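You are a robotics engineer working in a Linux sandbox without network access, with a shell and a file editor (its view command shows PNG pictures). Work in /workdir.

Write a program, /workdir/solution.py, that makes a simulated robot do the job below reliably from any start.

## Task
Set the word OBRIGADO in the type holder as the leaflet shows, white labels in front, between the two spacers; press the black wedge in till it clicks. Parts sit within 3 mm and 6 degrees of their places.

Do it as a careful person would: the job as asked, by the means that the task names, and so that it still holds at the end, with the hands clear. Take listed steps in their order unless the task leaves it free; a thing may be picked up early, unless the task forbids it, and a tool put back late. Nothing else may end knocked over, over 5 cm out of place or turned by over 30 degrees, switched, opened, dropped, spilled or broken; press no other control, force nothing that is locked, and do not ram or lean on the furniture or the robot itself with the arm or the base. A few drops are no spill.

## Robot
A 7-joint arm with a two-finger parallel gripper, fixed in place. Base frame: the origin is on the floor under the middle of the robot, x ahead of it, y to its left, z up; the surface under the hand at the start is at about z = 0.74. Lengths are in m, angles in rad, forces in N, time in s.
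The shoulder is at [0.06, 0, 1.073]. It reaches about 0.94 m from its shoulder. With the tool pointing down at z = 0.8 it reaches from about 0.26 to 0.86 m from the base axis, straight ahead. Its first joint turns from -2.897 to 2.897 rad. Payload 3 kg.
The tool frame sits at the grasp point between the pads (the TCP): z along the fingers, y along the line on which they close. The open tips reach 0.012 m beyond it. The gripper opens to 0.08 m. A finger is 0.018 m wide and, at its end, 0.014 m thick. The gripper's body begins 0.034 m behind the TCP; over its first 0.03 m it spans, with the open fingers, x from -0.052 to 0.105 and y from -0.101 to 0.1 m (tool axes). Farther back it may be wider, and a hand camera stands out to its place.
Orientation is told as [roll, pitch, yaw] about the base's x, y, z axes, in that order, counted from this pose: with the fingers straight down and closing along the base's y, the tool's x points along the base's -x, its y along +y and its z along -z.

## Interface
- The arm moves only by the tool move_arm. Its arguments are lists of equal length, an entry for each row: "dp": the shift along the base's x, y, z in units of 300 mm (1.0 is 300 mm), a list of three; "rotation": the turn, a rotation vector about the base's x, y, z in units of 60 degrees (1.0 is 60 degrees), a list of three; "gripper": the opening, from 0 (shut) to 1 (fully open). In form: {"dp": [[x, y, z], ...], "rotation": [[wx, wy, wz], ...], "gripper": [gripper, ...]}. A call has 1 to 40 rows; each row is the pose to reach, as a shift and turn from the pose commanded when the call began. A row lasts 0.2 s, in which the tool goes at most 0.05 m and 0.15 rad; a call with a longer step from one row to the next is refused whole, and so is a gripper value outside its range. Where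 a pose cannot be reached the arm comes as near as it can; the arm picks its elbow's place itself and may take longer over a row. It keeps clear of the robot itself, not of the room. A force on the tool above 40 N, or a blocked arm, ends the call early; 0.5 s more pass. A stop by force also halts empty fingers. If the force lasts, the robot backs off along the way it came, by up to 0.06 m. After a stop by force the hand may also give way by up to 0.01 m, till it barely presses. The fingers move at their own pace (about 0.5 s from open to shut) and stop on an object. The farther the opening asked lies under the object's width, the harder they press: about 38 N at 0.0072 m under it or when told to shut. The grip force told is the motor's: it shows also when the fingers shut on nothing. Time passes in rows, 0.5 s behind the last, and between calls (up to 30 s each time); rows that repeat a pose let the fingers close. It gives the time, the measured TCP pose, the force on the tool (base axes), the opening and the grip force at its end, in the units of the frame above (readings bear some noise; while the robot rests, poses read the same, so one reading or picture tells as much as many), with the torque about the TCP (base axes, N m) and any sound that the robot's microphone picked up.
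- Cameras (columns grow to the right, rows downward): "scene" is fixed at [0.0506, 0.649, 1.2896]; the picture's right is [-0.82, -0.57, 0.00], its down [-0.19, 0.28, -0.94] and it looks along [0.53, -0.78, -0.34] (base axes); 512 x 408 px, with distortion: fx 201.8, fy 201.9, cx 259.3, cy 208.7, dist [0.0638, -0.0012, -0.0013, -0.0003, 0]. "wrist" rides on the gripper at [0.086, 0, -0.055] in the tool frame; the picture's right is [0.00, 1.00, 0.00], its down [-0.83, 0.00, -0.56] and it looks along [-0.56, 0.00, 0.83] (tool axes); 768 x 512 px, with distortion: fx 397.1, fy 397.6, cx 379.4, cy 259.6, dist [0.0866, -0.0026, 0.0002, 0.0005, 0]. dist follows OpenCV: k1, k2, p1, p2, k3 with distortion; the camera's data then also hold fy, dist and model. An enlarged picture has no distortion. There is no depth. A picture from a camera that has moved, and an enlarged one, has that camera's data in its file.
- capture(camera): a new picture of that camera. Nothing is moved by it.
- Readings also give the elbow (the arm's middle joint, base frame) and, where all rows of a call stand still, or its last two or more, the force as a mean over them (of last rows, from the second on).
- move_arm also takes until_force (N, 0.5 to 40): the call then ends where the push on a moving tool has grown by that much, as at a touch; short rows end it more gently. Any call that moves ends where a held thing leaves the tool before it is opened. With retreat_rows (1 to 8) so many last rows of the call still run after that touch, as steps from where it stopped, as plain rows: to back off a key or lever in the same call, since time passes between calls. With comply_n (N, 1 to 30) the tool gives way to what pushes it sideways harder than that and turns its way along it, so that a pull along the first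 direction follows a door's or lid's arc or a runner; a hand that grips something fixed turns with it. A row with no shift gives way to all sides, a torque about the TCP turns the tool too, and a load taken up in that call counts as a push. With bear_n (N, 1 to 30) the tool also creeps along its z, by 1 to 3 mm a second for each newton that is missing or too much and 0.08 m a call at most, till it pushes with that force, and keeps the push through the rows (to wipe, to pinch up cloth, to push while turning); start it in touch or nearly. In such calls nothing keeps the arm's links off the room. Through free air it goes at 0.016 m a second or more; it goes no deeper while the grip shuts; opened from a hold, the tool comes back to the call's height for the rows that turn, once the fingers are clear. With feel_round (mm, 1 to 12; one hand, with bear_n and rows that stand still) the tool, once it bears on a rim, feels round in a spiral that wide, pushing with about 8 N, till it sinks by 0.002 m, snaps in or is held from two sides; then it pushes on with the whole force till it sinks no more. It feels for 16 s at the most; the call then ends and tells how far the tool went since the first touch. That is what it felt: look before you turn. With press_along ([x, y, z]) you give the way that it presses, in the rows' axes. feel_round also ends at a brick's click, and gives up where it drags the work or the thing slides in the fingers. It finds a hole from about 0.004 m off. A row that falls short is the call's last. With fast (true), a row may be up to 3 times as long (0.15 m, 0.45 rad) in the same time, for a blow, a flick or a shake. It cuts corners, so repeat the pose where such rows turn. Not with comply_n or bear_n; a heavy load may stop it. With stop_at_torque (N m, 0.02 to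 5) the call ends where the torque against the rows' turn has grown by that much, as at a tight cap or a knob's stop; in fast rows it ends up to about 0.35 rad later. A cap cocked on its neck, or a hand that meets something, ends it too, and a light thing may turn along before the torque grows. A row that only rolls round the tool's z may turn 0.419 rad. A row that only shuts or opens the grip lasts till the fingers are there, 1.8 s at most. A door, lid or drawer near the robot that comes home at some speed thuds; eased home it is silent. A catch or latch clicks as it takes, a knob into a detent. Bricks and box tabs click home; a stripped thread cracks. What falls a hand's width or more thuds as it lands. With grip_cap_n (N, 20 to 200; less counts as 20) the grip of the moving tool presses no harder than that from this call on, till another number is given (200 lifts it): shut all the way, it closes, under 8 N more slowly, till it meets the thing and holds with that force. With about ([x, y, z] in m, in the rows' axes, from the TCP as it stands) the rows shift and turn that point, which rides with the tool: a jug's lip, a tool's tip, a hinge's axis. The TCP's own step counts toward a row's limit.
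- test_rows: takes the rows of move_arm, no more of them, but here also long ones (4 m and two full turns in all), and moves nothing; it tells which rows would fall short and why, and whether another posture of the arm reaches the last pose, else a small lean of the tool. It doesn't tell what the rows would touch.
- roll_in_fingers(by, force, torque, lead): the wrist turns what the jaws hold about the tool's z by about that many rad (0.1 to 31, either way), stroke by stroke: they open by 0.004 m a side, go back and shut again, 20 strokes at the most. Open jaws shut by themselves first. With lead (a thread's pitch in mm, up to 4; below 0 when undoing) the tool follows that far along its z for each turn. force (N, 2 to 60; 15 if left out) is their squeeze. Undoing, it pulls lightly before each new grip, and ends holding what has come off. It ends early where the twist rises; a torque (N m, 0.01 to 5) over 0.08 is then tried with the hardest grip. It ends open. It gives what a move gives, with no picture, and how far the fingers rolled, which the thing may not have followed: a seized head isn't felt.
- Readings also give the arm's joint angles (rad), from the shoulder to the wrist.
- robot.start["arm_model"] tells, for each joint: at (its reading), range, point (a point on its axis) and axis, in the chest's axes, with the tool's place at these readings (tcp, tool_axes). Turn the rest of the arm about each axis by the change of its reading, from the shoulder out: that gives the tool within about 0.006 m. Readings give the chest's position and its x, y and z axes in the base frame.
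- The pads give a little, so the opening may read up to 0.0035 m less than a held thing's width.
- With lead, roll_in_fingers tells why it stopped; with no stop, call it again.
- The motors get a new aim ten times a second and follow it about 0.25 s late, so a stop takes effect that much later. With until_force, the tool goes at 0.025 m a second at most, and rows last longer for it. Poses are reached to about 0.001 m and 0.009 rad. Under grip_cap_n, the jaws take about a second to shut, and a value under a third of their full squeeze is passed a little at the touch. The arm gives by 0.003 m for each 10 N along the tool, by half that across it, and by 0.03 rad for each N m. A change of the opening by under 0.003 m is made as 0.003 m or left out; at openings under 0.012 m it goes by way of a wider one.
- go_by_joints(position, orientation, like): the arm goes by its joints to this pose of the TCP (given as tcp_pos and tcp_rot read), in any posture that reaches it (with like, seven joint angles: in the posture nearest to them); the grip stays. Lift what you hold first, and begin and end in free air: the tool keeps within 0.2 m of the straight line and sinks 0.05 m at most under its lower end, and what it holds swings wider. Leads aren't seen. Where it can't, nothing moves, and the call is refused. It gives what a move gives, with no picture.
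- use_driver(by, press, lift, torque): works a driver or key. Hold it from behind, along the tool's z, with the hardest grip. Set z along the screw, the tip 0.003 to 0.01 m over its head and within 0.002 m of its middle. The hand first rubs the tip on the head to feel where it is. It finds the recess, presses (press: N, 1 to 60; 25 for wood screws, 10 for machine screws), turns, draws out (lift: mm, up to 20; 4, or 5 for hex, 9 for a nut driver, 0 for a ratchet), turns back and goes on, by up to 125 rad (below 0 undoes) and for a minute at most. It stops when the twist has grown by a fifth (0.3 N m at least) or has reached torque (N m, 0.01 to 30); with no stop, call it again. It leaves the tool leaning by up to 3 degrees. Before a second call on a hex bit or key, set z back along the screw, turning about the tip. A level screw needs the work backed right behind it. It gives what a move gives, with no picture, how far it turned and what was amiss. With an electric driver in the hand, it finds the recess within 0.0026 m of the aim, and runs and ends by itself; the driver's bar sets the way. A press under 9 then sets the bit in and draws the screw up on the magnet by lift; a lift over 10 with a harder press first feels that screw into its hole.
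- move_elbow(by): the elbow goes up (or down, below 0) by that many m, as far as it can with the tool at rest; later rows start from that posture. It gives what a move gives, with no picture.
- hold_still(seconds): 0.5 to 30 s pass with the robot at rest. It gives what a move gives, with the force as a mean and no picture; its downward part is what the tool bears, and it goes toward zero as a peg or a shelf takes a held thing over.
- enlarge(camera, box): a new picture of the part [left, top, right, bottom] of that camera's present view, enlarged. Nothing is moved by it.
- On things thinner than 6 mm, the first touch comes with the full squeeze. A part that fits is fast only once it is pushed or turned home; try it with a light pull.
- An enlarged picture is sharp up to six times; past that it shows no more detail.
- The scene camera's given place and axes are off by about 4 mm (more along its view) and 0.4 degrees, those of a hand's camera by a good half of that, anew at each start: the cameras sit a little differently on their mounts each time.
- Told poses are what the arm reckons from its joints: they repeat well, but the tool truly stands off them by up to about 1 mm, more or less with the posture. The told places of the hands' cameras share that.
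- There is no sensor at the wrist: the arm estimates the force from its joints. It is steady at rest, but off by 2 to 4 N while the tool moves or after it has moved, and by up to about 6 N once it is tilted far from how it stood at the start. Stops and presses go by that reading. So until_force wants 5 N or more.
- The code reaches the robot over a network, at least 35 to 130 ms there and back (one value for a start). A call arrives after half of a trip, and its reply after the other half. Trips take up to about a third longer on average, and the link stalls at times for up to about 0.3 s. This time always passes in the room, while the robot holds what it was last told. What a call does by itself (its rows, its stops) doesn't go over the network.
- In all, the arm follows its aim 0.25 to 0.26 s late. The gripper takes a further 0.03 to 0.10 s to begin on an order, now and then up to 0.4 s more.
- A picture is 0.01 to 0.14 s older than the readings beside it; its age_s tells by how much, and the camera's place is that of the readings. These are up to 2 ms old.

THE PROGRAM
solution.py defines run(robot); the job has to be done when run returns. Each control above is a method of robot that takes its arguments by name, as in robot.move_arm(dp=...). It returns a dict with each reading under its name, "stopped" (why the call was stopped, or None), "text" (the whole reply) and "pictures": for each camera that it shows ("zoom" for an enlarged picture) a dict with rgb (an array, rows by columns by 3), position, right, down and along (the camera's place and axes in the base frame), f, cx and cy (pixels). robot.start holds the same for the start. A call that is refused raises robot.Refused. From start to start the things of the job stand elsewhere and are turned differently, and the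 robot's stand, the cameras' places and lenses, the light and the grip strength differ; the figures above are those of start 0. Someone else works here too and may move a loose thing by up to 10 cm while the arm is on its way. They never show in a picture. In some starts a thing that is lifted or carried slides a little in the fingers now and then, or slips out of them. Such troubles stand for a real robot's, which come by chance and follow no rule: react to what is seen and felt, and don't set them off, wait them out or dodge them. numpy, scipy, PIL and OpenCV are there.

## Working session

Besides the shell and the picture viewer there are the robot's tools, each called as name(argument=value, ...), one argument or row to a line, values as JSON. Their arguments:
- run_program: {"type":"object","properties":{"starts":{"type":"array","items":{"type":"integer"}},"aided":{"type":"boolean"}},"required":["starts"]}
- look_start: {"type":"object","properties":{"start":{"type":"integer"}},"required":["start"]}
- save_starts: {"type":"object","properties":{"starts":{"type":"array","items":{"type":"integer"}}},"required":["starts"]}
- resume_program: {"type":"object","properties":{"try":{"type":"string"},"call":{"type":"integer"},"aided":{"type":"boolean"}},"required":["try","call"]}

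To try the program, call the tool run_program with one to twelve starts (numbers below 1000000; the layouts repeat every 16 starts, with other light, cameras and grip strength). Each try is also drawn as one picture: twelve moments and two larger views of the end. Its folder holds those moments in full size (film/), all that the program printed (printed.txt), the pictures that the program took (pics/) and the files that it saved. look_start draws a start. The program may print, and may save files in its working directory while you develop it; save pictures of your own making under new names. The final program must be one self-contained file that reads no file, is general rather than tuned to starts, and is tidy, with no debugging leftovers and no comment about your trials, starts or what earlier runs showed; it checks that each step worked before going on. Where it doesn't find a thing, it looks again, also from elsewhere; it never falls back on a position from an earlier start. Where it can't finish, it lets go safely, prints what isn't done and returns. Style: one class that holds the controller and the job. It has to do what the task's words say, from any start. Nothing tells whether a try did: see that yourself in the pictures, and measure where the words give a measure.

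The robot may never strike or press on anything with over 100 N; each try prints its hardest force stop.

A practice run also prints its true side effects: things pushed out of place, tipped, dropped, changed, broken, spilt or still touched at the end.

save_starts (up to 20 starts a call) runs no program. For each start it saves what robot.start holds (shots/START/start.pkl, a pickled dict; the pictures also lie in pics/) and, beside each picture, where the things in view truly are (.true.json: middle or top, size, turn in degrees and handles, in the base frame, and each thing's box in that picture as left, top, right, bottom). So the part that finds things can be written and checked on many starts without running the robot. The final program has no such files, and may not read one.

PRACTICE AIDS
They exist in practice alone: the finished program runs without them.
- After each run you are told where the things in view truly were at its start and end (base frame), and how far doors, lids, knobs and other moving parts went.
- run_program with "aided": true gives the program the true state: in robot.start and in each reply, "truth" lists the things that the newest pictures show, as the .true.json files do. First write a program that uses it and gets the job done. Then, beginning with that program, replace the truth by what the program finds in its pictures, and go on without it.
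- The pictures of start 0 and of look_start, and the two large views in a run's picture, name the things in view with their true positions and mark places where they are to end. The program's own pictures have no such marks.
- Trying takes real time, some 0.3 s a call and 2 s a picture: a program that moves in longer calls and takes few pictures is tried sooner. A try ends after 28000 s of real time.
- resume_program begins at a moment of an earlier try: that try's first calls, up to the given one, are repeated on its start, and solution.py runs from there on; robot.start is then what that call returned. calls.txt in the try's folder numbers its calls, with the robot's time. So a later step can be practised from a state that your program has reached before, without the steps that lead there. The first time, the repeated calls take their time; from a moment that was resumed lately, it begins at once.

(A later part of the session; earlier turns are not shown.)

```bash
cd /workdir; head -130 runs/016_start3/printed.txt | cut -c1-230
```

```text
#19 measure_holder True [-0.     -0.0011 -0.0037 -0.0018 -0.0005  0.0004] [0.5933 0.0518 0.772 ] -89.86 (1.0s)
#32 note_leaflet 0.2464 (0.1s)
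#32 survey O:0.94 P:0.94 A:0.93 D:0.92 U:0.92 L:0.92 O:0.91 E:0.91 R:0.91 G:0.90 I:0.90 B:0.89 rack:0.33[0.697 0.183] rack:0.09[ 0.731 -0.127] spacer:0.30[0.546 0.187] spacer:0.25[0.434 0.191] wedge:0.15[ 0.678 -0.004] (6.0s)
#36 inspect spacer [0.5491 0.1855 0.7505] yaw -12 up [ 0. -0. -1.] q 0.27 | type spacer d [0.1 1.5 1.5] yaw 168.0 tilt 0 (0.3s)
#37 plan [0.553 0.185 0.764 0.    0.    2.93 ] open 0.034 goal None (0.0s)
#39 still_there True q 0.33 [ 0.5 -0.3  0. ] (0.0s)
#44 pick w 0.0191 (0.1s)
#49 enter_slot True dz [3.2753 0.177  0.6887] (0.0s)
#57 seat_part slot_y -0.17 dx 0.24 (0.0s)
#59 check_row s:0.20[ 0.3 -1.1]5 (0.1s)
#63 inspect O [ 0.7568 -0.1156  0.7604] yaw -67 up [ 0. -0.  1.] q 0.29 | letter o type d [0.8 2.4 0.4] yaw -67.0 tilt 0 (0.5s)
#64 plan [ 0.757 -0.117  0.771  0.     0.     1.968] open 0.034 goal None (0.0s)
#66 still_there True q 0.28 [ 0.3 -0.1  0. ] (0.0s)
#71 pick w 0.0196 (0.1s)
#78 enter_slot True dz [2.9429 0.527  0.252 ] (0.0s)
#86 seat_part slot_y 0.41 dx 0.13 (0.0s)
#88 check_row s:0.19[-0.1  0.7]3 O:0.30[-0.2 -0.2]1 (0.1s)
#92 inspect B [0.7248 0.1827 0.7603] yaw -92 up [ 0. -0.  1.] q 0.32 | letter b type d [-0.2  1.7  0.3] yaw -91.0 tilt 0 (0.5s)
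#93 plan [0.725 0.18  0.771 0.    0.    1.536] open 0.034 goal None (0.0s)
#95 still_there True q 0.23 [-0.3  0.1  0. ] (0.0s)
#100 pick w 0.0194 (0.1s)
#107 enter_slot True dz [ 3.2155 -0.5324  0.2105] (0.0s)
#115 seat_part slot_y -0.13 dx -0.37 (0.0s)
#117 check_row O:0.26[ 0.  -0.2]2 B:0.26[-0.2  0.1]2 (0.1s)
#121 inspect R [ 0.7054 -0.1378  0.7605] yaw -67 up [-0. -0.  1.] q 0.24 | letter r type d [0.4 2.2 0.5] yaw -67.0 tilt 0 (0.5s)
#122 plan [ 0.707 -0.141  0.772  0.     0.     1.973] open 0.034 goal None (0.0s)
#124 still_there True q 0.24 [ 0.1 -0.   0. ] (0.0s)
#129 pick w 0.0194 (0.1s)
   ! #136 stopped in row 4: the force on the tool passed its limit at  [] None [0.5932, 0.0786, 0.7877] [-0.003, 0.005, 1.574] [1.6, -0.2, 2.5]
#136 enter_slot True dz [ 3.5473 -0.2335  0.5874] (0.0s)
#144 seat_part slot_y 0.04 dx -0.17 (0.0s)
#146 check_row B:0.20[-0.5 -0.1]2 R:0.20[ 0.  -0.1]3 (0.1s)
#150 inspect I [0.6678 0.1344 0.7607] yaw -92 up [0. 0. 1.] q 0.30 | letter i type d [-0.2  1.4  0.7] yaw -91.0 tilt 0 (0.4s)
#151 plan [0.668 0.129 0.772 0.    0.    1.529] open 0.034 goal None (0.0s)
#153 still_there True q 0.26 [-0.2 -0.3  0. ] (0.0s)
#158 pick w 0.0191 (0.0s)
#164 enter_slot True dz [3.2952 0.2274 0.5845] (0.0s)
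#172 seat_part slot_y 0.17 dx 0.04 (0.0s)
#174 check_row R:0.23[-0.4  0.4]2 I:0.22[0.1 0.6]2 (0.1s)
#178 inspect G [0.6687 0.1839 0.7609] yaw -92 up [ 0. -0.  1.] q 0.31 | letter g type d [-0.3  1.9  0.9] yaw -91.0 tilt 0 (0.5s)
#179 plan [0.669 0.182 0.772 0.    0.    1.543] open 0.034 goal None (0.0s)
#181 still_there True q 0.26 [-0.2 -0.5  0. ] (0.0s)
#186 pick w 0.0194 (0.0s)
#193 enter_slot True dz [3.1627 0.2399 1.2306] (0.0s)
#201 seat_part slot_y 0.55 dx 0.43 (0.0s)
#203 check_row I:0.23[-0.3  0.7]2 G:0.16[-0.2 -0.6]2 (0.1s)
#207 inspect A [0.7258 0.2319 0.7603] yaw -92 up [-0.  0.  1.] q 0.29 | letter a type d [-0.2  2.9  0.3] yaw -91.0 tilt 0 (0.5s)
#208 plan [0.726 0.231 0.771 0.    0.    1.538] open 0.034 goal None (0.0s)
#210 still_there True q 0.21 [-0.5 -0.1  0. ] (0.0s)
#215 pick w 0.0194 (0.1s)
#220 enter_slot True dz [2.844  0.1507 0.1788] (0.0s)
#228 seat_part slot_y 0.51 dx -0.36 (0.0s)
#230 check_row G:0.15[ 0.1 -0.7]2 A:0.11[-0.1 -0.6]2 (0.2s)
#234 inspect D [0.7238 0.1336 0.7605] yaw -92 up [0. 0. 1.] q 0.33 | letter d type d [-0.2  1.6  0.5] yaw -91.0 tilt 0 (0.5s)
#235 plan [0.724 0.131 0.772 0.    0.    1.533] open 0.034 goal None (0.0s)
#237 still_there True q 0.22 [-0.1  0.2  0. ] (0.0s)
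#242 pick w 0.0194 (0.1s)
#249 enter_slot True dz [2.1615 0.0952 1.392 ] (0.0s)
#257 seat_part slot_y 0.70 dx 0.64 (0.0s)
#259 check_row A:0.08[ 0.2 -0.8]2 D:0.21[-0.4 -0.6]2 (0.2s)
#263 inspect O [ 0.7763 -0.1608  0.7605] yaw -67 up [ 0. -0.  1.] q 0.29 | letter o type d [0.3 2.2 0.5] yaw -67.0 tilt 0 (0.5s)
#264 plan [ 0.776 -0.161  0.772  0.     0.     0.401] open 0.032 goal [0.453 0.052 0.763 0.    0.    0.113] (0.1s)
#266 still_there True q 0.41 [-0.4 -0.1  0. ] (0.0s)
#271 pick w 0.0172 (0.1s)
#281 inspect O [0.4535 0.0528 0.7522] yaw -84 up [-0.  0.  1.] q 0.32 | letter o type d [0.5 1.8 0.2] yaw -84.0 tilt 0 (0.5s)
#282 plan [0.454 0.051 0.763 0.    0.    1.671] open 0.034 goal None (0.0s)
#284 still_there True q 0.29 [-0.1 -0.2  0. ] (0.0s)
#289 pick w 0.0194 (0.1s)
#310 enter_slot True dz [ 3.0221 -0.7581  0.3432] (0.0s)
#318 seat_part slot_y -0.56 dx 0.44 (0.0s)
O: a part does not sit right in the slot
#326 inspect spacer [0.4332 0.1913 0.7505] yaw -72 up [ 0.  0. -1.] q 0.24 | type spacer d [0.2 2.3 1.5] yaw -73.0 tilt 0 (0.4s)
#327 plan [0.434 0.188 0.764 0.    0.    1.879] open 0.034 goal None (0.0s)
#329 still_there True q 0.31 [ 0.2 -0.4  0. ] (0.0s)
#334 pick w 0.0191 (0.1s)
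#359 enter_slot False dz [23.5    -2.4722 27.6675] (0.1s)
spacer: it would not go into the slot
#371 inspect spacer [0.5936 0.1321 0.7745] yaw 89 up [0. 0. 1.] q 0.12 | type spacer d [0.6 2.1 0.5] yaw 90.0 tilt 0 (1.5s)
#372 plan [0.594 0.129 0.788 0.    0.    1.557] open 0.034 goal None (0.0s)
#374 still_there True q 0.06 [-0.4 -0.1  0. ] (0.0s)
#379 pick w 0.0196 (0.1s)
#403 enter_slot False dz [24.2727 -2.6677 28.1248] (0.1s)
spacer: it would not go into the slot
   ! #407 stopped in row 6: the force on the tool passed its limit at  [] None [0.4526, -0.0218, 0.7637] [-0.002, -0.005, 1.534] [-0.3, 0.6, 1.0]
#414 inspect spacer [0.4525 0.0515 0.7503] yaw 97 up [-0.  0. -1.] q 0.30 | type spacer d [0.5 1.5 0.3] yaw -83.0 tilt 0 (0.4s)
#415 plan [0.453 0.048 0.764 0.    0.    1.686] open 0.034 goal None (0.0s)
#417 still_there True q 0.38 [0.1 0.1 0. ] (0.0s)
#422 pick w 0.0191 (0.1s)
#436 enter_slot True dz [2.6819 1.184  0.673 ] (0.0s)
#444 seat_part slot_y 0.63 dx 0.24 (0.0s)
#446 check_row s:0.17[-0.  -0.5]3 (0.1s)
#455 inspect O [0.5934 0.1166 0.7706] yaw 90 up [ 0. -0. -1.] q 0.08 | type spacer d [  0.4 -13.4  -3.4] yaw -90.0 tilt 0 (3.6s)
#456 plan [ 0.593  0.117  0.785  0.     0.    -1.572] open 0.034 goal [0.453 0.122 0.766 0.    0.    3.404] (0.1s)
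#458 still_there True q 0.05 [ 0.  -1.8  0. ] (0.0s)
#463 pick w 0.0191 (0.1s)
#475 inspect O [0.5932 0.0055 0.7767] yaw -89 up [-0.  0.  1.] q 0.26 | letter o type d [0.2 1.5 0.7] yaw -90.0 tilt 0 (0.9s)
#476 plan [0.593 0.004 0.788 0.    0.    1.588] open 0.034 goal None (0.0s)
#478 still_there True q 0.26 [ 0.4 -0.1  0. ] (0.0s)
#483 pick w 0.0194 (0.1s)
#508 enter_slot False dz [24.1182 -2.4121 27.7861] (0.1s)
O: it would not go into the slot
#524 inspect None (2.1s)
#528 inspect O [0.4509 0.0502 0.7525] yaw -84 up [ 0. -0.  1.] q 0.30 | letter o type d [-0.1  1.2  0.5] yaw -83.0 tilt 0 (0.6s)
#529 plan [0.451 0.049 0.763 0.    0.    1.678] open 0.034 goal None (0.0s)
#531 still_there True q 0.28 [-0.1  0.2  0. ] (0.0s)
#536 pick w 0.0196 (0.1s)
#561 enter_slot False dz [24.2282 -2.6134 28.1454] (0.1s)
O: it would not go into the slot
#571 inspect O [0.4524 0.0521 0.7524] yaw -83 up [ 0. -0.  1.] q 0.32 | letter o type d [0.4 2.1 0.4] yaw -83.0 tilt 0 (0.5s)
#572 plan [0.453 0.05  0.763 0.    0.    1.685] open 0.034 goal None (0.0s)
#574 still_there True q 0.29 [-0.2 -0.   0. ] (0.0s)
#579 pick w 0.0194 (0.1s)
#604 enter_slot False dz [24.3426 -2.5145 28.1539] (0.1s)
O: it would not go into the slot
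#614 inspect O [0.4518 0.0513 0.7521] yaw -84 up [-0. -0.  1.] q 0.31 | letter o type d [0.8 1.3 0.1] yaw -84.0 tilt 0 (0.6s)
#615 plan [0.452 0.05  0.763 0.    0.    1.68 ] open 0.034 goal None (0.0s)
#617 still_there True q 0.29 [-0.  -0.1  0. ] (0.0s)
#622 pick w 0.0196 (0.1s)
#647 enter_slot False dz [24.2528 -2.403  26.7913] (0.1s)
O: it would not go into the slot
#657 inspect O [0.4535 0.0511 0.7521] yaw -84 up [ 0. -0.  1.] q 0.29 | letter o type d [0.5 2.1 0.1] yaw -84.0 tilt 0 (0.6s)
#658 plan [0.454 0.049 0.763 0.    0.    1.67 ] open 0.034 goal None (0.0s)
#660 still_there True q 0.30 [-0.3 -0.3  0. ] (0.0s)
#665 pick w 0.0196 (0.1s)
#690 enter_slot False dz [24.0098 -2.4559 27.666 ] (0.1s)
O: it would not go into the slot
#700 inspect O [0.453  0.0517 0.7524] yaw -85 up [0. 0. 1.] q 0.30 | letter o type d [1.  1.7 0.4] yaw -84.0 tilt 0 (0.5s)
#701 plan [0.453 0.05  0.763 0.    0.    1.664] open 0.034 goal None (0.0s)
#703 still_there True q 0.28 [-0.2 -0.3  0. ] (0.0s)
#708 pick w 0.0194 (0.1s)
```

```bash
cd /workdir && cat dev/mk.sh && wc -l dev/p1.py dev/p2.py dev/h_log.py dev/off.py && cat dev/p1.py
```

```text
cd /workdir; cat dev/p1.py dev/p2.py > dev/core.py; cat dev/core.py "$@" > solution.py; python -m py_compile solution.py
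  487 dev/p1.py
  555 dev/p2.py
   48 dev/h_log.py
   31 dev/off.py
 1121 total
"""Sets the word OBRIGADO in the type holder, between two spacers, and locks it with the wedge.

The hand camera is calibrated on the holder's rim. Each part is then found in a survey of the bench,
measured from close by with an edge model, and set into the slot by touch. A part that cannot be
taken the way it has to go in is first moved to a free spot, and stood up there if it lies.
"""
from itertools import product
from types import SimpleNamespace as Record

import cv2
import numpy as np
from scipy.optimize import least_squares
from scipy.spatial.transform import Rotation

ROW = ["spacer", *"OBRIGADO", "spacer", "wedge"]    # toward the holder's red arrow

X, Y, Z = np.eye(3)
TABLE_GUESS = 0.74
TOUCH = 6.0                                 # N
CARRY_HEIGHT = 0.058                        # of a carried part's lowest point, above the table

# The hand, in tool axes.
FINGERS_DOWN = np.diag([-1.0, 1.0, -1.0])
CAMERA_AT = np.array([0.086, 0.0, -0.055])
CAMERA_ALONG = np.array([-0.563, 0.0, 0.826])
TIP = 0.012
WRIST = 0.21
WRIST_REACH = 0.84
YAW_RANGE = np.radians([-105.0, 195.0])     # counted from the way that the arm reaches out
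FLIP_YAWS = np.radians([65.0, 115.0])
FLIP_PITCHES = np.radians([50.0, -35.0])

# The holder: origin in the middle of the rim, x toward the red arrow, y toward the handle.
RIM_HEIGHT = 0.032
RIM = (0.190, 0.0337)
SLOT = (0.1748, 0.0215)
SLOT_DEPTH = 0.0075
ARROW_X = 0.0925

# The parts: x along the row, the label toward -y, z up.
DEPTH = 0.020
LETTER_HEIGHT = 0.023
RELIEF = 0.0019
BEVEL = 0.0002
LABEL = (0.0096, -0.0019, 0.0085)           # width, lower edge, upper edge

RACK = (0.144, 0.104, 0.011)
RACK_FLOOR = 0.008
RACK_PLACES = list(product((-0.049, 0, 0.049), (-0.028, 0.028)))
LEAFLET_LEAN = np.radians(35)
CELL = 0.0015
BENCH = np.stack(np.meshgrid(np.arange(-0.45, 0.45, CELL), np.arange(-0.33, 0.36, CELL), [0.0]), -1)[:, :, 0]


class Mishap(Exception):
    """A step went wrong and has to be tried anew."""


class GiveUp(Exception):
    """The job cannot go on."""


# ---------------------------------------------------------------- geometry

def unit(v):
    return v / np.linalg.norm(v, axis=-1, keepdims=True)


def wrap(angle):
    return (angle + np.pi) % (2 * np.pi) - np.pi


def turn(rotvec):
    return Rotation.from_rotvec(rotvec).as_matrix()


def angle_between(first, second):
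    return Rotation.from_matrix(first.T @ second).magnitude()


def heading(v):
    return np.arctan2(v[1], v[0])


def apart(first, second):
    return np.hypot(*(first - second)[:2])


def tool_axes(angles):
    return Rotation.from_euler("xyz", angles).as_matrix() @ FINGERS_DOWN


def tool_pose(position, axes):
    """Position, roll, pitch and yaw in one array, the yaw counted the way that the wrist gets there."""
    roll, pitch, yaw = Rotation.from_matrix(axes @ FINGERS_DOWN).as_euler("xyz")
    middle = heading(position) + YAW_RANGE.mean()
    return np.r_[position, roll, pitch, middle + wrap(yaw - middle)]


def shifted(pose, shift):
    return pose + np.r_[shift, 0, 0, 0]


def box(centre, axes, size, name=None):
    return Record(centre=np.array(centre, float), axes=np.array(axes, float), size=np.array(size, float), name=name)


def corners(b):
    return b.centre + (np.array(list(product((-0.5, 0.5), repeat=3))) * b.size) @ b.axes.T


def upper_face(b):
    """The index of a box's most upright axis, and that axis pointing up."""
    k = np.argmax(np.abs(b.axes[2]))
    return k, b.axes[:, k] * np.sign(b.axes[2, k])


def levelled(b):
    """A box's axes once it has tipped onto its lowest face."""
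    return Rotation.align_vectors([Z], [upper_face(b)[1]])[0].as_matrix() @ b.axes


def clearance(first, second):
    """The narrowest gap between two lists of boxes; negative where they overlap."""
    (ca, aa, sa), (cb, ab, sb) = ([np.array([getattr(b, key) for b in boxes]) for key in ("centre", "axes", "size")]
                                  for boxes in (first, second))
    ea, eb = np.broadcast_arrays(aa.transpose(0, 2, 1)[:, None], ab.transpose(0, 2, 1)[None])
    ways = np.concatenate([ea, eb, np.cross(ea[:, :, :, None], eb[:, :, None]).reshape(len(ca), len(cb), 9, 3)], 2)
    ways = unit(ways + 1e-9)
    gaps = (np.abs(ways @ (cb[None] - ca[:, None])[..., None]) - np.abs(ways @ aa[:, None]) @ sa[:, None, :, None] / 2
            - np.abs(ways @ ab[None]) @ sb[None, :, :, None] / 2)
    return gaps.max((2, 3)).min()


def hand_boxes(pose, opening):
    """Boxes round the pads, fingers, body, camera and wrist."""
    half, axes = opening / 2, tool_axes(pose[3:])
    spans = [((-0.009, 0.009), (half, half + 0.014), (-0.008, TIP)),
             ((-0.009, 0.009), (-half - 0.014, -half), (-0.008, TIP)),
             ((-0.011, 0.011), (half + 0.005, half + 0.027), (-0.036, -0.008)),
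             ((-0.011, 0.011), (-half - 0.027, -half - 0.005), (-0.036, -0.008)),
             ((-0.021, 0.021), (-0.101, 0.101), (-0.060, -0.034)),
             ((-0.032, 0.032), (-0.104, 0.104), (-0.130, -0.060)),
             ((-0.053, -0.028), (-0.030, 0.030), (-0.092, -0.051)),
             ((0.070, 0.092), (-0.020, 0.020), (-0.080, -0.043)),
             ((0.085, 0.107), (-0.020, 0.020), (-0.080, -0.055)),
             ((-0.046, 0.046), (-0.100, 0.100), (-0.170, -0.110))]
    return [box(pose[:3] + axes @ np.mean(s, axis=1), axes, np.ptp(s, axis=1)) for s in spans]


def carried(pose, part, goal):
    """The tool pose that brings a part, which is held in this pose, to a goal."""
    rotation = goal.axes @ part.axes.T
    return tool_pose(goal.centre + rotation @ (pose[:3] - part.centre), rotation @ tool_axes(pose[3:]))


# ---------------------------------------------------------------- edge models

def arc(x, y, rx, ry, start, end):
    angles = np.radians(np.linspace(start, end, 24))
    return list(zip(x + rx * np.cos(angles), y + ry * np.sin(angles)))


def stem(x):
    return [(x, -9), (x, 9)]


# For each letter: the width of its body, half the width of its glyph, and the glyph's strokes (mm).
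FONT = {
    "A": (18.6, 8.4, [[(-7.6, 9), (0, -6.3), (7.6, 9)], [(-4, 2.9), (4, 2.9)]]),
    "B": (14.6, 5.9, [stem(-4.6), [(-7, -6.7)] + arc(1.0, -3.6, 3.1, 3.1, -90, 90) + [(-5, -0.5)],
                      arc(1.0, 3.1, 3.6, 3.6, -90, 90) + [(-7, 6.7)]]),
    "D": (16.1, 6.8, [stem(-5.5), [(-8, -6.7)] + arc(-0.5, 0, 6.0, 6.7, -90, 90) + [(-8, 6.7)]]),
    "E": (12.8, 5.1, [stem(-3.8), [(-6, -6.7), (6, -6.7)], [(-4, -0.3), (2.5, -0.3)], [(-6, 6.7), (6, 6.7)]]),
    "G": (16.8, 7.0, [arc(0, 0, 5.7, 6.7, 5, 310), [(1.4, 0.6), (6, 0.6)]]),
    "I": (11.0, 3.6, [stem(0), [(-5, -6.7), (5, -6.7)], [(-5, 6.7), (5, 6.7)]]),
    "L": (12.2, 4.8, [stem(-3.5), [(-6, 6.7), (6, 6.7)]]),
    "O": (17.8, 7.6, [arc(0, 0, 6.3, 6.7, 0, 360)]),
    "P": (13.8, 5.6, [stem(-4.3), [(-7, -6.7)] + arc(0.4, -2.8, 3.9, 3.9, -90, 90) + [(-4, 1.1)]]),
    "R": (15.1, 6.0, [stem(-4.7), [(-7, -6.7)] + arc(1.2, -3.2, 3.5, 3.5, -90, 90) + [(-4, 0.3)],
                      [(0.3, 0.8), (5.1, 6.8)]]),
    "U": (19.4, 8.5, [[(7.2, -9)] + arc(0, 1.5, 7.2, 5.2, 0, 180) + [(-7.2, -9)]]),
}
GLYPH_STEPS = np.abs(np.arange(-120, 121)) / 10


def draw_glyph(letter):
    """A letter's glyph on a square of 24 mm, at ten pixels to the mm."""
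    _, half, strokes = FONT[letter]
    image = np.zeros((241, 241), np.uint8)
    cv2.polylines(image, [np.rint(10 * np.array(s) + 120).astype(np.int32) for s in strokes], False, 1, 25)
    return image * (GLYPH_STEPS[:, None] <= 8) * (GLYPH_STEPS <= half)


def glyph_bank():
    """Every glyph at every turn, at a pixel to the mm: letters, yaws, masks of the body's top, patterns."""
    entries = []
    for letter, degrees in product(FONT, range(0, 360, 5)):
        body = (GLYPH_STEPS[:, None] < 9.5) & (GLYPH_STEPS < FONT[letter][0] / 2 - 0.5)
        warp = cv2.getRotationMatrix2D((120, 120), -degrees, 1)
        glyph, mask = (cv2.resize(cv2.warpAffine(np.float32(image), warp, (241, 241)), (24, 24), interpolation=cv2.INTER_AREA).ravel()
                       for image in (draw_glyph(letter), body))
        pattern = glyph - glyph @ mask / mask.sum()
        entries.append((letter, np.radians(degrees), mask, pattern * mask / np.sqrt(pattern ** 2 @ mask)))
    return [np.array(column) for column in zip(*entries)]


def trace(line, spacing):
    """Evenly spread points on a line through these corners, and the line's direction at each."""
    run = np.r_[0, np.cumsum(np.linalg.norm(np.diff(line, axis=0), axis=1))]
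    stations = np.linspace(0, run[-1], 2 * max(1, round(run[-1] / spacing)) + 1)[1::2]
    before, after = (np.stack([np.interp(stations + k * spacing, run, c) for c in line.T], -1) for k in (-0.25, 0.25))
    return (before + after) / 2, unit(after - before)


def make_shape(name, size, lines, spacing=0.0015):
    """An edge model from (corners, normal, normal) lines; a line shows when one of its two faces does."""
    traced = [trace(np.array(line[0], float), spacing) for line in lines]
    normals = [np.tile(line[1:], (len(points), 1, 1)) for line, (points, _) in zip(lines, traced)]
    points, tangents, normals = (np.concatenate(c, dtype=np.float32) for c in (*zip(*traced), normals))
    return Record(name=name, size=np.array(size), points=points, tangents=tangents, normals=normals, spacing=spacing)


def rectangle(width, low, high):
    return [(-width / 2, low), (width / 2, low), (width / 2, high), (-width / 2, high)]


def outline(ring, normal):
    return [([ring[k - 1], ring[k]], normal, normal) for k in range(len(ring))]


def prism(profile, depth=DEPTH - 2 * BEVEL):
    """The edges of an (x, z) profile, given anticlockwise, that is drawn out along y."""
    ring, half = np.array([(x, 0, z) for x, z in profile]), depth / 2 * Y
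    sides = unit(np.cross(Y, np.roll(ring, -1, axis=0) - ring))
    return ([([p - half, p + half], sides[k - 1], sides[k]) for k, p in enumerate(ring)]
            + [([ring[k - 1] + s * half, p + s * half], sides[k - 1], s * Y) for k, p in enumerate(ring) for s in (-1, 1)])


def letter_shape(letter):
    width, top = FONT[letter][0] / 1000, LETTER_HEIGHT / 2
    contours = cv2.findContours(draw_glyph(letter), cv2.RETR_LIST, cv2.CHAIN_APPROX_NONE)[0]
    return make_shape(letter, (width, DEPTH, LETTER_HEIGHT), prism(rectangle(width - BEVEL, BEVEL - top, top - RELIEF))
                      + [([(x, y, top) for x, y in (contour[:, 0] - 120) / 10000], Z, Z) for contour in contours]
                      + outline([(x, -DEPTH / 2, z) for x, z in rectangle(*LABEL)], -Y))


GLYPH_BANK = glyph_bank()
SHAPES = {letter: letter_shape(letter) for letter in FONT}
SHAPES["spacer"] = make_shape("spacer", (0.014, DEPTH, 0.0186), prism(rectangle(0.0138, -0.00915, 0.00915)))
SHAPES["wedge"] = make_shape("wedge", (0.016, DEPTH, 0.032), prism(
    np.array([(-4.8, -16), (4.8, -16), (7.8, -10.2), (7.8, 15.7), (-7.8, 15.7), (-7.8, -10.2)]) / 1000))
RACK_SHAPE = make_shape("rack", RACK, prism(rectangle(RACK[0], -RACK[2] / 2, RACK_FLOOR - RACK[2] / 2), RACK[1]), 0.004)
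RIM_SHAPE = make_shape("rim", (*RIM, 0), [line for w, d in (RIM, SLOT)
                                          for line in outline([(x, y, 0) for x, y in rectangle(w, -d / 2, d / 2)], Z)], 0.002)
QUARTER_TURNS = Rotation.create_group("O").as_matrix().round()
RESTS = np.array([Rotation.align_vectors([Z], [up])[0].as_matrix() for up in (Z, -Z, X, -X, Y, -Y)])


def equivalents(part):
    """The same part in all the orientations that cannot be told apart."""
    count = {"spacer": 4, "wedge": 2}.get(part.name, 1)
    return [box(part.centre, part.axes * signs, part.size, part.name)
            for signs in ((1, 1, 1), (-1, -1, 1), (1, -1, -1), (-1, 1, -1))[:count]]


# ---------------------------------------------------------------- pictures

def make_view(picture, hand=()):
    """A picture freed of distortion, with its camera and a mask that leaves the hand out."""
    lens = np.array([[picture["f"], 0, picture["cx"]], [0, picture.get("fy", picture["f"]), picture["cy"]], [0, 0, 1]])
    rgb = np.asarray(picture["rgb"], np.float32) / 255
    valid = np.ones(rgb.shape[:2], np.uint8)
    if picture.get("dist") is not None:
        maps = cv2.initUndistortRectifyMap(lens, np.array(picture["dist"], float), None, lens, valid.shape[::-1], cv2.CV_32F)
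        rgb = cv2.remap(rgb, *maps, cv2.INTER_LINEAR, borderMode=cv2.BORDER_REPLICATE)
        valid = cv2.remap(valid, *maps, cv2.INTER_NEAREST)
    axes = Rotation.from_matrix(np.array([picture["right"], picture["down"], picture["along"]], float).T).as_matrix()
    position = np.array(picture["position"], float)
    view = Record(rgb=rgb, valid=valid, f=lens.diagonal()[:2], c=lens[:2, 2], told=(position, axes), position=position, axes=axes)
    for b in hand:
        pixels = project(view, corners(box(b.centre, b.axes, b.size + 0.009)))
        cv2.fillConvexPoly(valid, cv2.convexHull(pixels.astype(np.int32)), 0)
    return view


def mount_view(view, mount):
    """Corrects a view's camera by the shift and turn of the camera on its mount."""
    position, axes = view.told
    view.position, view.axes = position + axes @ mount[:3], axes @ turn(mount[3:])
    return view


def project(view, points):
    q = (points - view.position) @ view.axes
    return q[..., :2] / np.maximum(q[..., 2:], 1e-3) * view.f + view.c


def on_level(view, pixels, height):
    """Where the rays through these pixels meet a level plane."""
    flat = (np.asarray(pixels, float) - view.c) / view.f
    rays = np.concatenate([flat, np.ones_like(flat[..., :1])], -1) @ view.axes.T
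    return view.position + rays * (height - view.position[2]) / np.minimum(rays[..., 2:], -1e-3)


def sample(image, pixels):
    """Interpolated values at rows of pixels; zero outside the image."""
    pixels = np.ascontiguousarray(pixels, np.float32)
    return np.concatenate([cv2.remap(image, pixels[k:k + 30000], None, cv2.INTER_LINEAR) for k in range(0, len(pixels), 30000)])


def steepest(views, point, count=3):
    """The views that show a point with its surroundings, those most from above first."""
    room = corners(box(point, np.eye(3), [0.03, 0.03, 0.02]))[None]
    clear = [view for view in views if sample(view.valid, project(view, room)).all()]
    return sorted(clear, key=lambda view: unit(point - view.position)[2])[:count]


def mosaic(views, points):
    """The mean colour of the views at a grid of points, and where any of them sees it."""
    pixels = [project(view, points) for view in views]
    seen = [sample(view.valid, p).astype(np.float32)[..., None] for view, p in zip(views, pixels)]
    total = sum(sample(view.rgb, p) * s for view, p, s in zip(views, pixels, seen))
    return total / (sum(seen) + 1e-6), sum(seen)[..., 0] > 0


def likeness(rgb, kind):
    """How much a colour is like the black of the wedge, the grey of a spacer or the brass of a letter."""
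    red, green, blue = np.moveaxis(rgb, -1, 0)
    if kind == "wedge":
        return np.clip(1 - red / 0.25, 0, 1)
    if kind == "spacer":
        return np.clip(blue - 1.5 * np.abs(red - blue), 0, 1)
    return 3 * np.clip(green - blue - 0.6 * np.abs(red - green), 0, 1)


def blobs(value, allowed, count):
    """The cells of the strongest round spots of a part's size in a map of the bench."""
    mask, width = allowed.astype(np.float32), 0.008 / CELL
    smooth = cv2.GaussianBlur(value * mask, (0, 0), width) / (cv2.GaussianBlur(mask, (0, 0), width) + 1e-3)
    xx, xy, yy = (cv2.Sobel(smooth, cv2.CV_32F, *d, scale=width ** 2 / 4) for d in ((2, 0), (1, 1), (0, 2)))
    response = (-(xx + yy) / 2 - np.hypot((xx - yy) / 2, xy)) * mask
    peaks = np.argwhere((response == cv2.dilate(response, np.ones((13, 13)))) & (response > 0.008))
    return tuple(peaks[np.argsort(-response[tuple(peaks.T)])[:count]].T)


def read_glyph(view, near, height):
    """The upright letter whose glyph, at this height, fits best near a point, and how well it matches."""
    letters, yaws, masks, patterns = GLYPH_BANK
    steps = np.arange(-22.75, 23, 0.5) / 1000
    pixels = project(view, np.r_[near[:2], height] + np.stack(np.meshgrid(steps, steps, [0.0]), -1)[:, :, 0])
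    green = cv2.resize(sample(view.rgb[..., 1] * view.valid, pixels), None, fx=0.5, fy=0.5, interpolation=cv2.INTER_AREA)
    patches = np.lib.stride_tricks.sliding_window_view(green, (24, 24)).reshape(-1, 24 * 24).T
    spread = masks @ patches ** 2 - (masks @ patches) ** 2 / masks.sum(1, keepdims=True)
    match = (patterns @ patches / np.sqrt(np.maximum(spread, 0) + 0.05)).reshape(-1, 23, 23)
    entry, row, column = np.unravel_index(np.argmax(match), match.shape)
    centre = np.r_[near[:2] + np.array([column - 11, row - 11]) / 1000, height - LETTER_HEIGHT / 2]
    name = str(letters[entry])
    return Record(**vars(box(centre, turn(yaws[entry] * Z), SHAPES[name].size, name)), match=match.max())


def edge_view(view, target, span, grain):
    """The part of a view round a target, at grain (m) to the pixel, with coarse to fine maps of its edges."""
    metres = (target - view.position) @ view.axes[:, 2] / view.f[0]
    scale = min(1.5, metres / grain)
    size = (int(span / metres * scale),) * 2
    shift = size[0] / 2 - scale * project(view, target)
    warp = np.c_[scale * np.eye(2), shift]
    tone = cv2.warpAffine(cv2.GaussianBlur(np.sqrt(view.rgb), (0, 0), max(0.7, 0.8 / scale)), warp, size, flags=cv2.INTER_CUBIC)
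    valid = cv2.erode(cv2.warpAffine(view.valid, warp, size, flags=cv2.INTER_NEAREST), np.ones((5, 5))).astype(np.float32)
    gx, gy = (cv2.Sobel(tone, cv2.CV_32F, *d, scale=1 / 8) for d in ((1, 0), (0, 1)))
    tensor = np.dstack([(gy * gy - gx * gx).sum(-1), -2 * (gx * gy).sum(-1)])
    power = np.linalg.norm(tensor, axis=-1) + 1e-12
    noise = 0.002 + 3 * np.sqrt(np.median(power[valid > 0])) if valid.any() else 1
    ridge = (power / cv2.dilate(power, np.ones((3, 3)))) ** 4
    field = tensor * (valid * ridge / (power + noise ** 2))[..., None]
    blurred = [cv2.GaussianBlur(field, (0, 0), blur) * blur * 1.6 for blur in (4.0, 2.2, 1.2)]
    fields = [np.dstack([f / np.maximum(1, np.linalg.norm(f, axis=-1, keepdims=True)), valid]) for f in blurred]
    return Record(position=view.position, axes=view.axes, f=view.f * scale, c=view.c * scale + shift, fields=fields, tone=tone)


def edge_scores(views, shape, centres, axes, level, stride=1):
    """For each pose: the length of edges that the views bear out, less what they deny; and the length in sight."""
    points, tangents, normals = shape.points[::stride], shape.tangents[::stride], shape.normals[::stride]
    score, sight = 0, 1e-9
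    for view in views:
        rotation = (axes.swapaxes(-1, -2) @ view.axes).astype(np.float32).reshape(-1, 3, 3)
        origin = ((centres - view.position) @ view.axes).astype(np.float32)
        eye = -unit((rotation @ origin[..., None])[..., 0])
        facing = np.clip(np.maximum(eye @ normals[:, 0].T, eye @ normals[:, 1].T) / 0.3, 0, 1)
        (x, y, z), (tx, ty, tz) = (rotation.transpose(2, 0, 1) @ v.T for v in (points, tangents))
        z = z + origin[:, 2:]
        x, y = (x + origin[:, :1]) / z, (y + origin[:, 1:2]) / z
        dx, dy = tx - x * tz, ty - y * tz
        field = sample(view.fields[level], np.dstack([c * float(f) + float(middle) for c, f, middle in zip((x, y), view.f, view.c)]))
        length = np.hypot(dx, dy) + 1e-6
        weight = facing * length * field[..., 2]
        agreement = (field[..., 0] * (dx * dx - dy * dy) + field[..., 1] * 2 * dx * dy) / length ** 2
        score, sight = score + (weight * (agreement - 0.25)).sum(-1), sight + weight.sum(-1)
    return score * shape.spacing * stride, sight * shape.spacing * stride


def label_score(view, centre, axes):
    """Speaks for or against a letter's pose by whether its front is white where the label belongs."""
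    facing = np.clip(unit(centre - view.position) @ axes[:, 1] / 0.3 - 0.3, 0, 1)
    spots = np.array([[(x, -DEPTH / 2, z + dz) for x in (-0.0035, 0.0035) for dz in (-0.002, 0, 0.002)] for z in (0.0033, -0.007)])
    red, _, blue = sample(view.tone, project(view, centre + spots @ axes.T)).mean(1).T
    label, brass = blue / (red + 1e-3)
    return 0.02 * facing * np.clip((label - brass) / 0.1 - 1, -1, 1)


def judge(views, shape, centre, axes):
    """A pose with its score and its quality, the score for each length in sight; each view may be a little off."""
    steps = np.linspace(-0.0004, 0.0004, 5)
    nudges = np.array(list(product(steps, steps, [0])))
    results = [edge_scores([view], shape, centre + nudges @ view.axes.T, axes, 2) for view in views]
    score, sight = sum(s.max() for s, _ in results), sum(s.max() for _, s in results)
    if shape.name in FONT:
        score += sum(label_score(view, centre, axes) for view in views)
    return Record(**vars(box(centre, axes, shape.size, shape.name)), score=score, quality=score / max(sight, 0.05))


def refine(views, shape, centres, axes, spread=(0.0008,) * 3 + (0.05,) * 3, levels=(0, 0, 0, 1, 1, 1, 1, 2, 2, 2, 2, 2)):
    """Lets each pose climb to the best score near it, with first steps of this spread; best first."""
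    random = np.random.default_rng(0)
    for step, level in enumerate(levels):
        tries = random.normal(size=(24, 6)) * spread * 0.82 ** step
        tries = np.vstack([tries, -tries])
        scores, _ = edge_scores(views, shape, (centres[:, None] + tries[:, :3]).reshape(-1, 3),
                                turn(tries[:, 3:]) @ axes[:, None], level, 1 if level == 2 else 2)
        best = tries[np.argsort(-scores.reshape(len(centres), -1))[:, :6]].mean(1)
        centres, axes = centres + best[:, :3], turn(best[:, 3:]) @ axes
    return sorted((judge(views, shape, *pose) for pose in zip(centres, axes)), key=lambda fit: -fit.score)


def search(views, shape, centres, axes, reach, **options):
    """Tries each of these poses at level shifts within reach, and refines the best of them."""
    steps = np.arange(-reach, reach + 1e-6, 0.002)
    shifts = np.array(list(product(steps, steps, [0])))
    scores = np.array([edge_scores(views, shape, centre + shifts, a, 0, 3)[0] for centre, a in zip(centres, axes)])
    chosen = np.argsort(-scores.max(1))[:12]
    return refine(views, shape, centres[chosen] + shifts[scores.argmax(1)[chosen]], axes[chosen], **options)


def fit_part(views, shape, near, floors):
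    """The likeliest poses of a part near a point, resting on any face at one of these heights; best first."""
    axes = (turn(np.radians(np.arange(0, 360, 10))[:, None] * Z)[:, None] @ RESTS).reshape(-1, 3, 3)
    centres = np.array([np.r_[near[:2], floor + np.abs(a[2]) @ shape.size / 2] for floor in floors for a in axes])
    best = search(views, shape, centres, np.tile(axes, (len(floors), 1, 1)), 0.010)[0]
    return refine(views, shape, np.tile(best.centre, (len(QUARTER_TURNS), 1)), best.axes @ QUARTER_TURNS)


def fit_rim(view, centre, axes):
    """The pose in which the holder's rim matches one view, sought near this one."""
    views = [edge_view(view, centre, 0.26, 0.0005)]
    turns = turn(np.radians(np.arange(-3, 4))[:, None] * Z) @ axes
    rough = search(views, RIM_SHAPE, np.tile(centre, (len(turns), 1)), turns, 0.014, spread=(0.001, 0.001, 0.002, 0.01, 0.01, 0.01))[0]
    return refine(views, RIM_SHAPE, rough.centre[None], rough.axes[None], (0.0003, 0.0003, 0.0006, 0.006, 0.006, 0.002), (2,) * 10)[0]


def find_holder(view, height):
    """The best match of the holder's rim round a red arrow; None where nothing red shows."""
    red, green, blue = view.rgb.transpose(2, 0, 1)
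    redness = red - np.maximum(green, blue) - np.abs(green - blue)
    mask = (redness > 0.14) & (redness > 0.3 * red) & (redness > cv2.blur(redness, (21, 21)) + 0.08) & (view.valid > 0)
    _, _, stats, middles = cv2.connectedComponentsWithStats(mask.astype(np.uint8))
    axes = turn(np.radians(np.arange(360.0))[:, None] * Z)
    fits = []
    for k in 1 + np.argsort(-stats[1:, cv2.CC_STAT_AREA])[:12]:
        arrow = on_level(view, middles[k], height)
        if 0.3 < np.hypot(*arrow[:2]) < 0.9:
            views, centres = [edge_view(view, arrow, 0.45, 0.0008)], arrow - ARROW_X * axes[:, :, 0]
            best = np.argmax(edge_scores(views, RIM_SHAPE, centres, axes, 1)[0])
            fits += refine(views, RIM_SHAPE, centres[[best]], axes[[best]], (0.001, 0.001, 0.002, 0, 0, 0.01))
    return max(fits, key=lambda fit: fit.score, default=None)


def mat_bearing(pictures, height):
    """The direction in which these pictures show the dark red mat; None if they do not."""
    spots = []
    for view in map(make_view, pictures):
        red, green, blue = cv2.blur(view.rgb, (3, 3)).transpose(2, 0, 1)
        mask = (red > 1.3 * green) & (blue > 0.98 * green) & (red > 0.1) & (view.valid > 0)
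        spots += [p for p in on_level(view, np.argwhere(mask)[::5, ::-1], height) if 0.4 < np.hypot(*p[:2]) < 0.95]
    return heading(np.median(spots, axis=0)) if len(spots) > 20 else None
```

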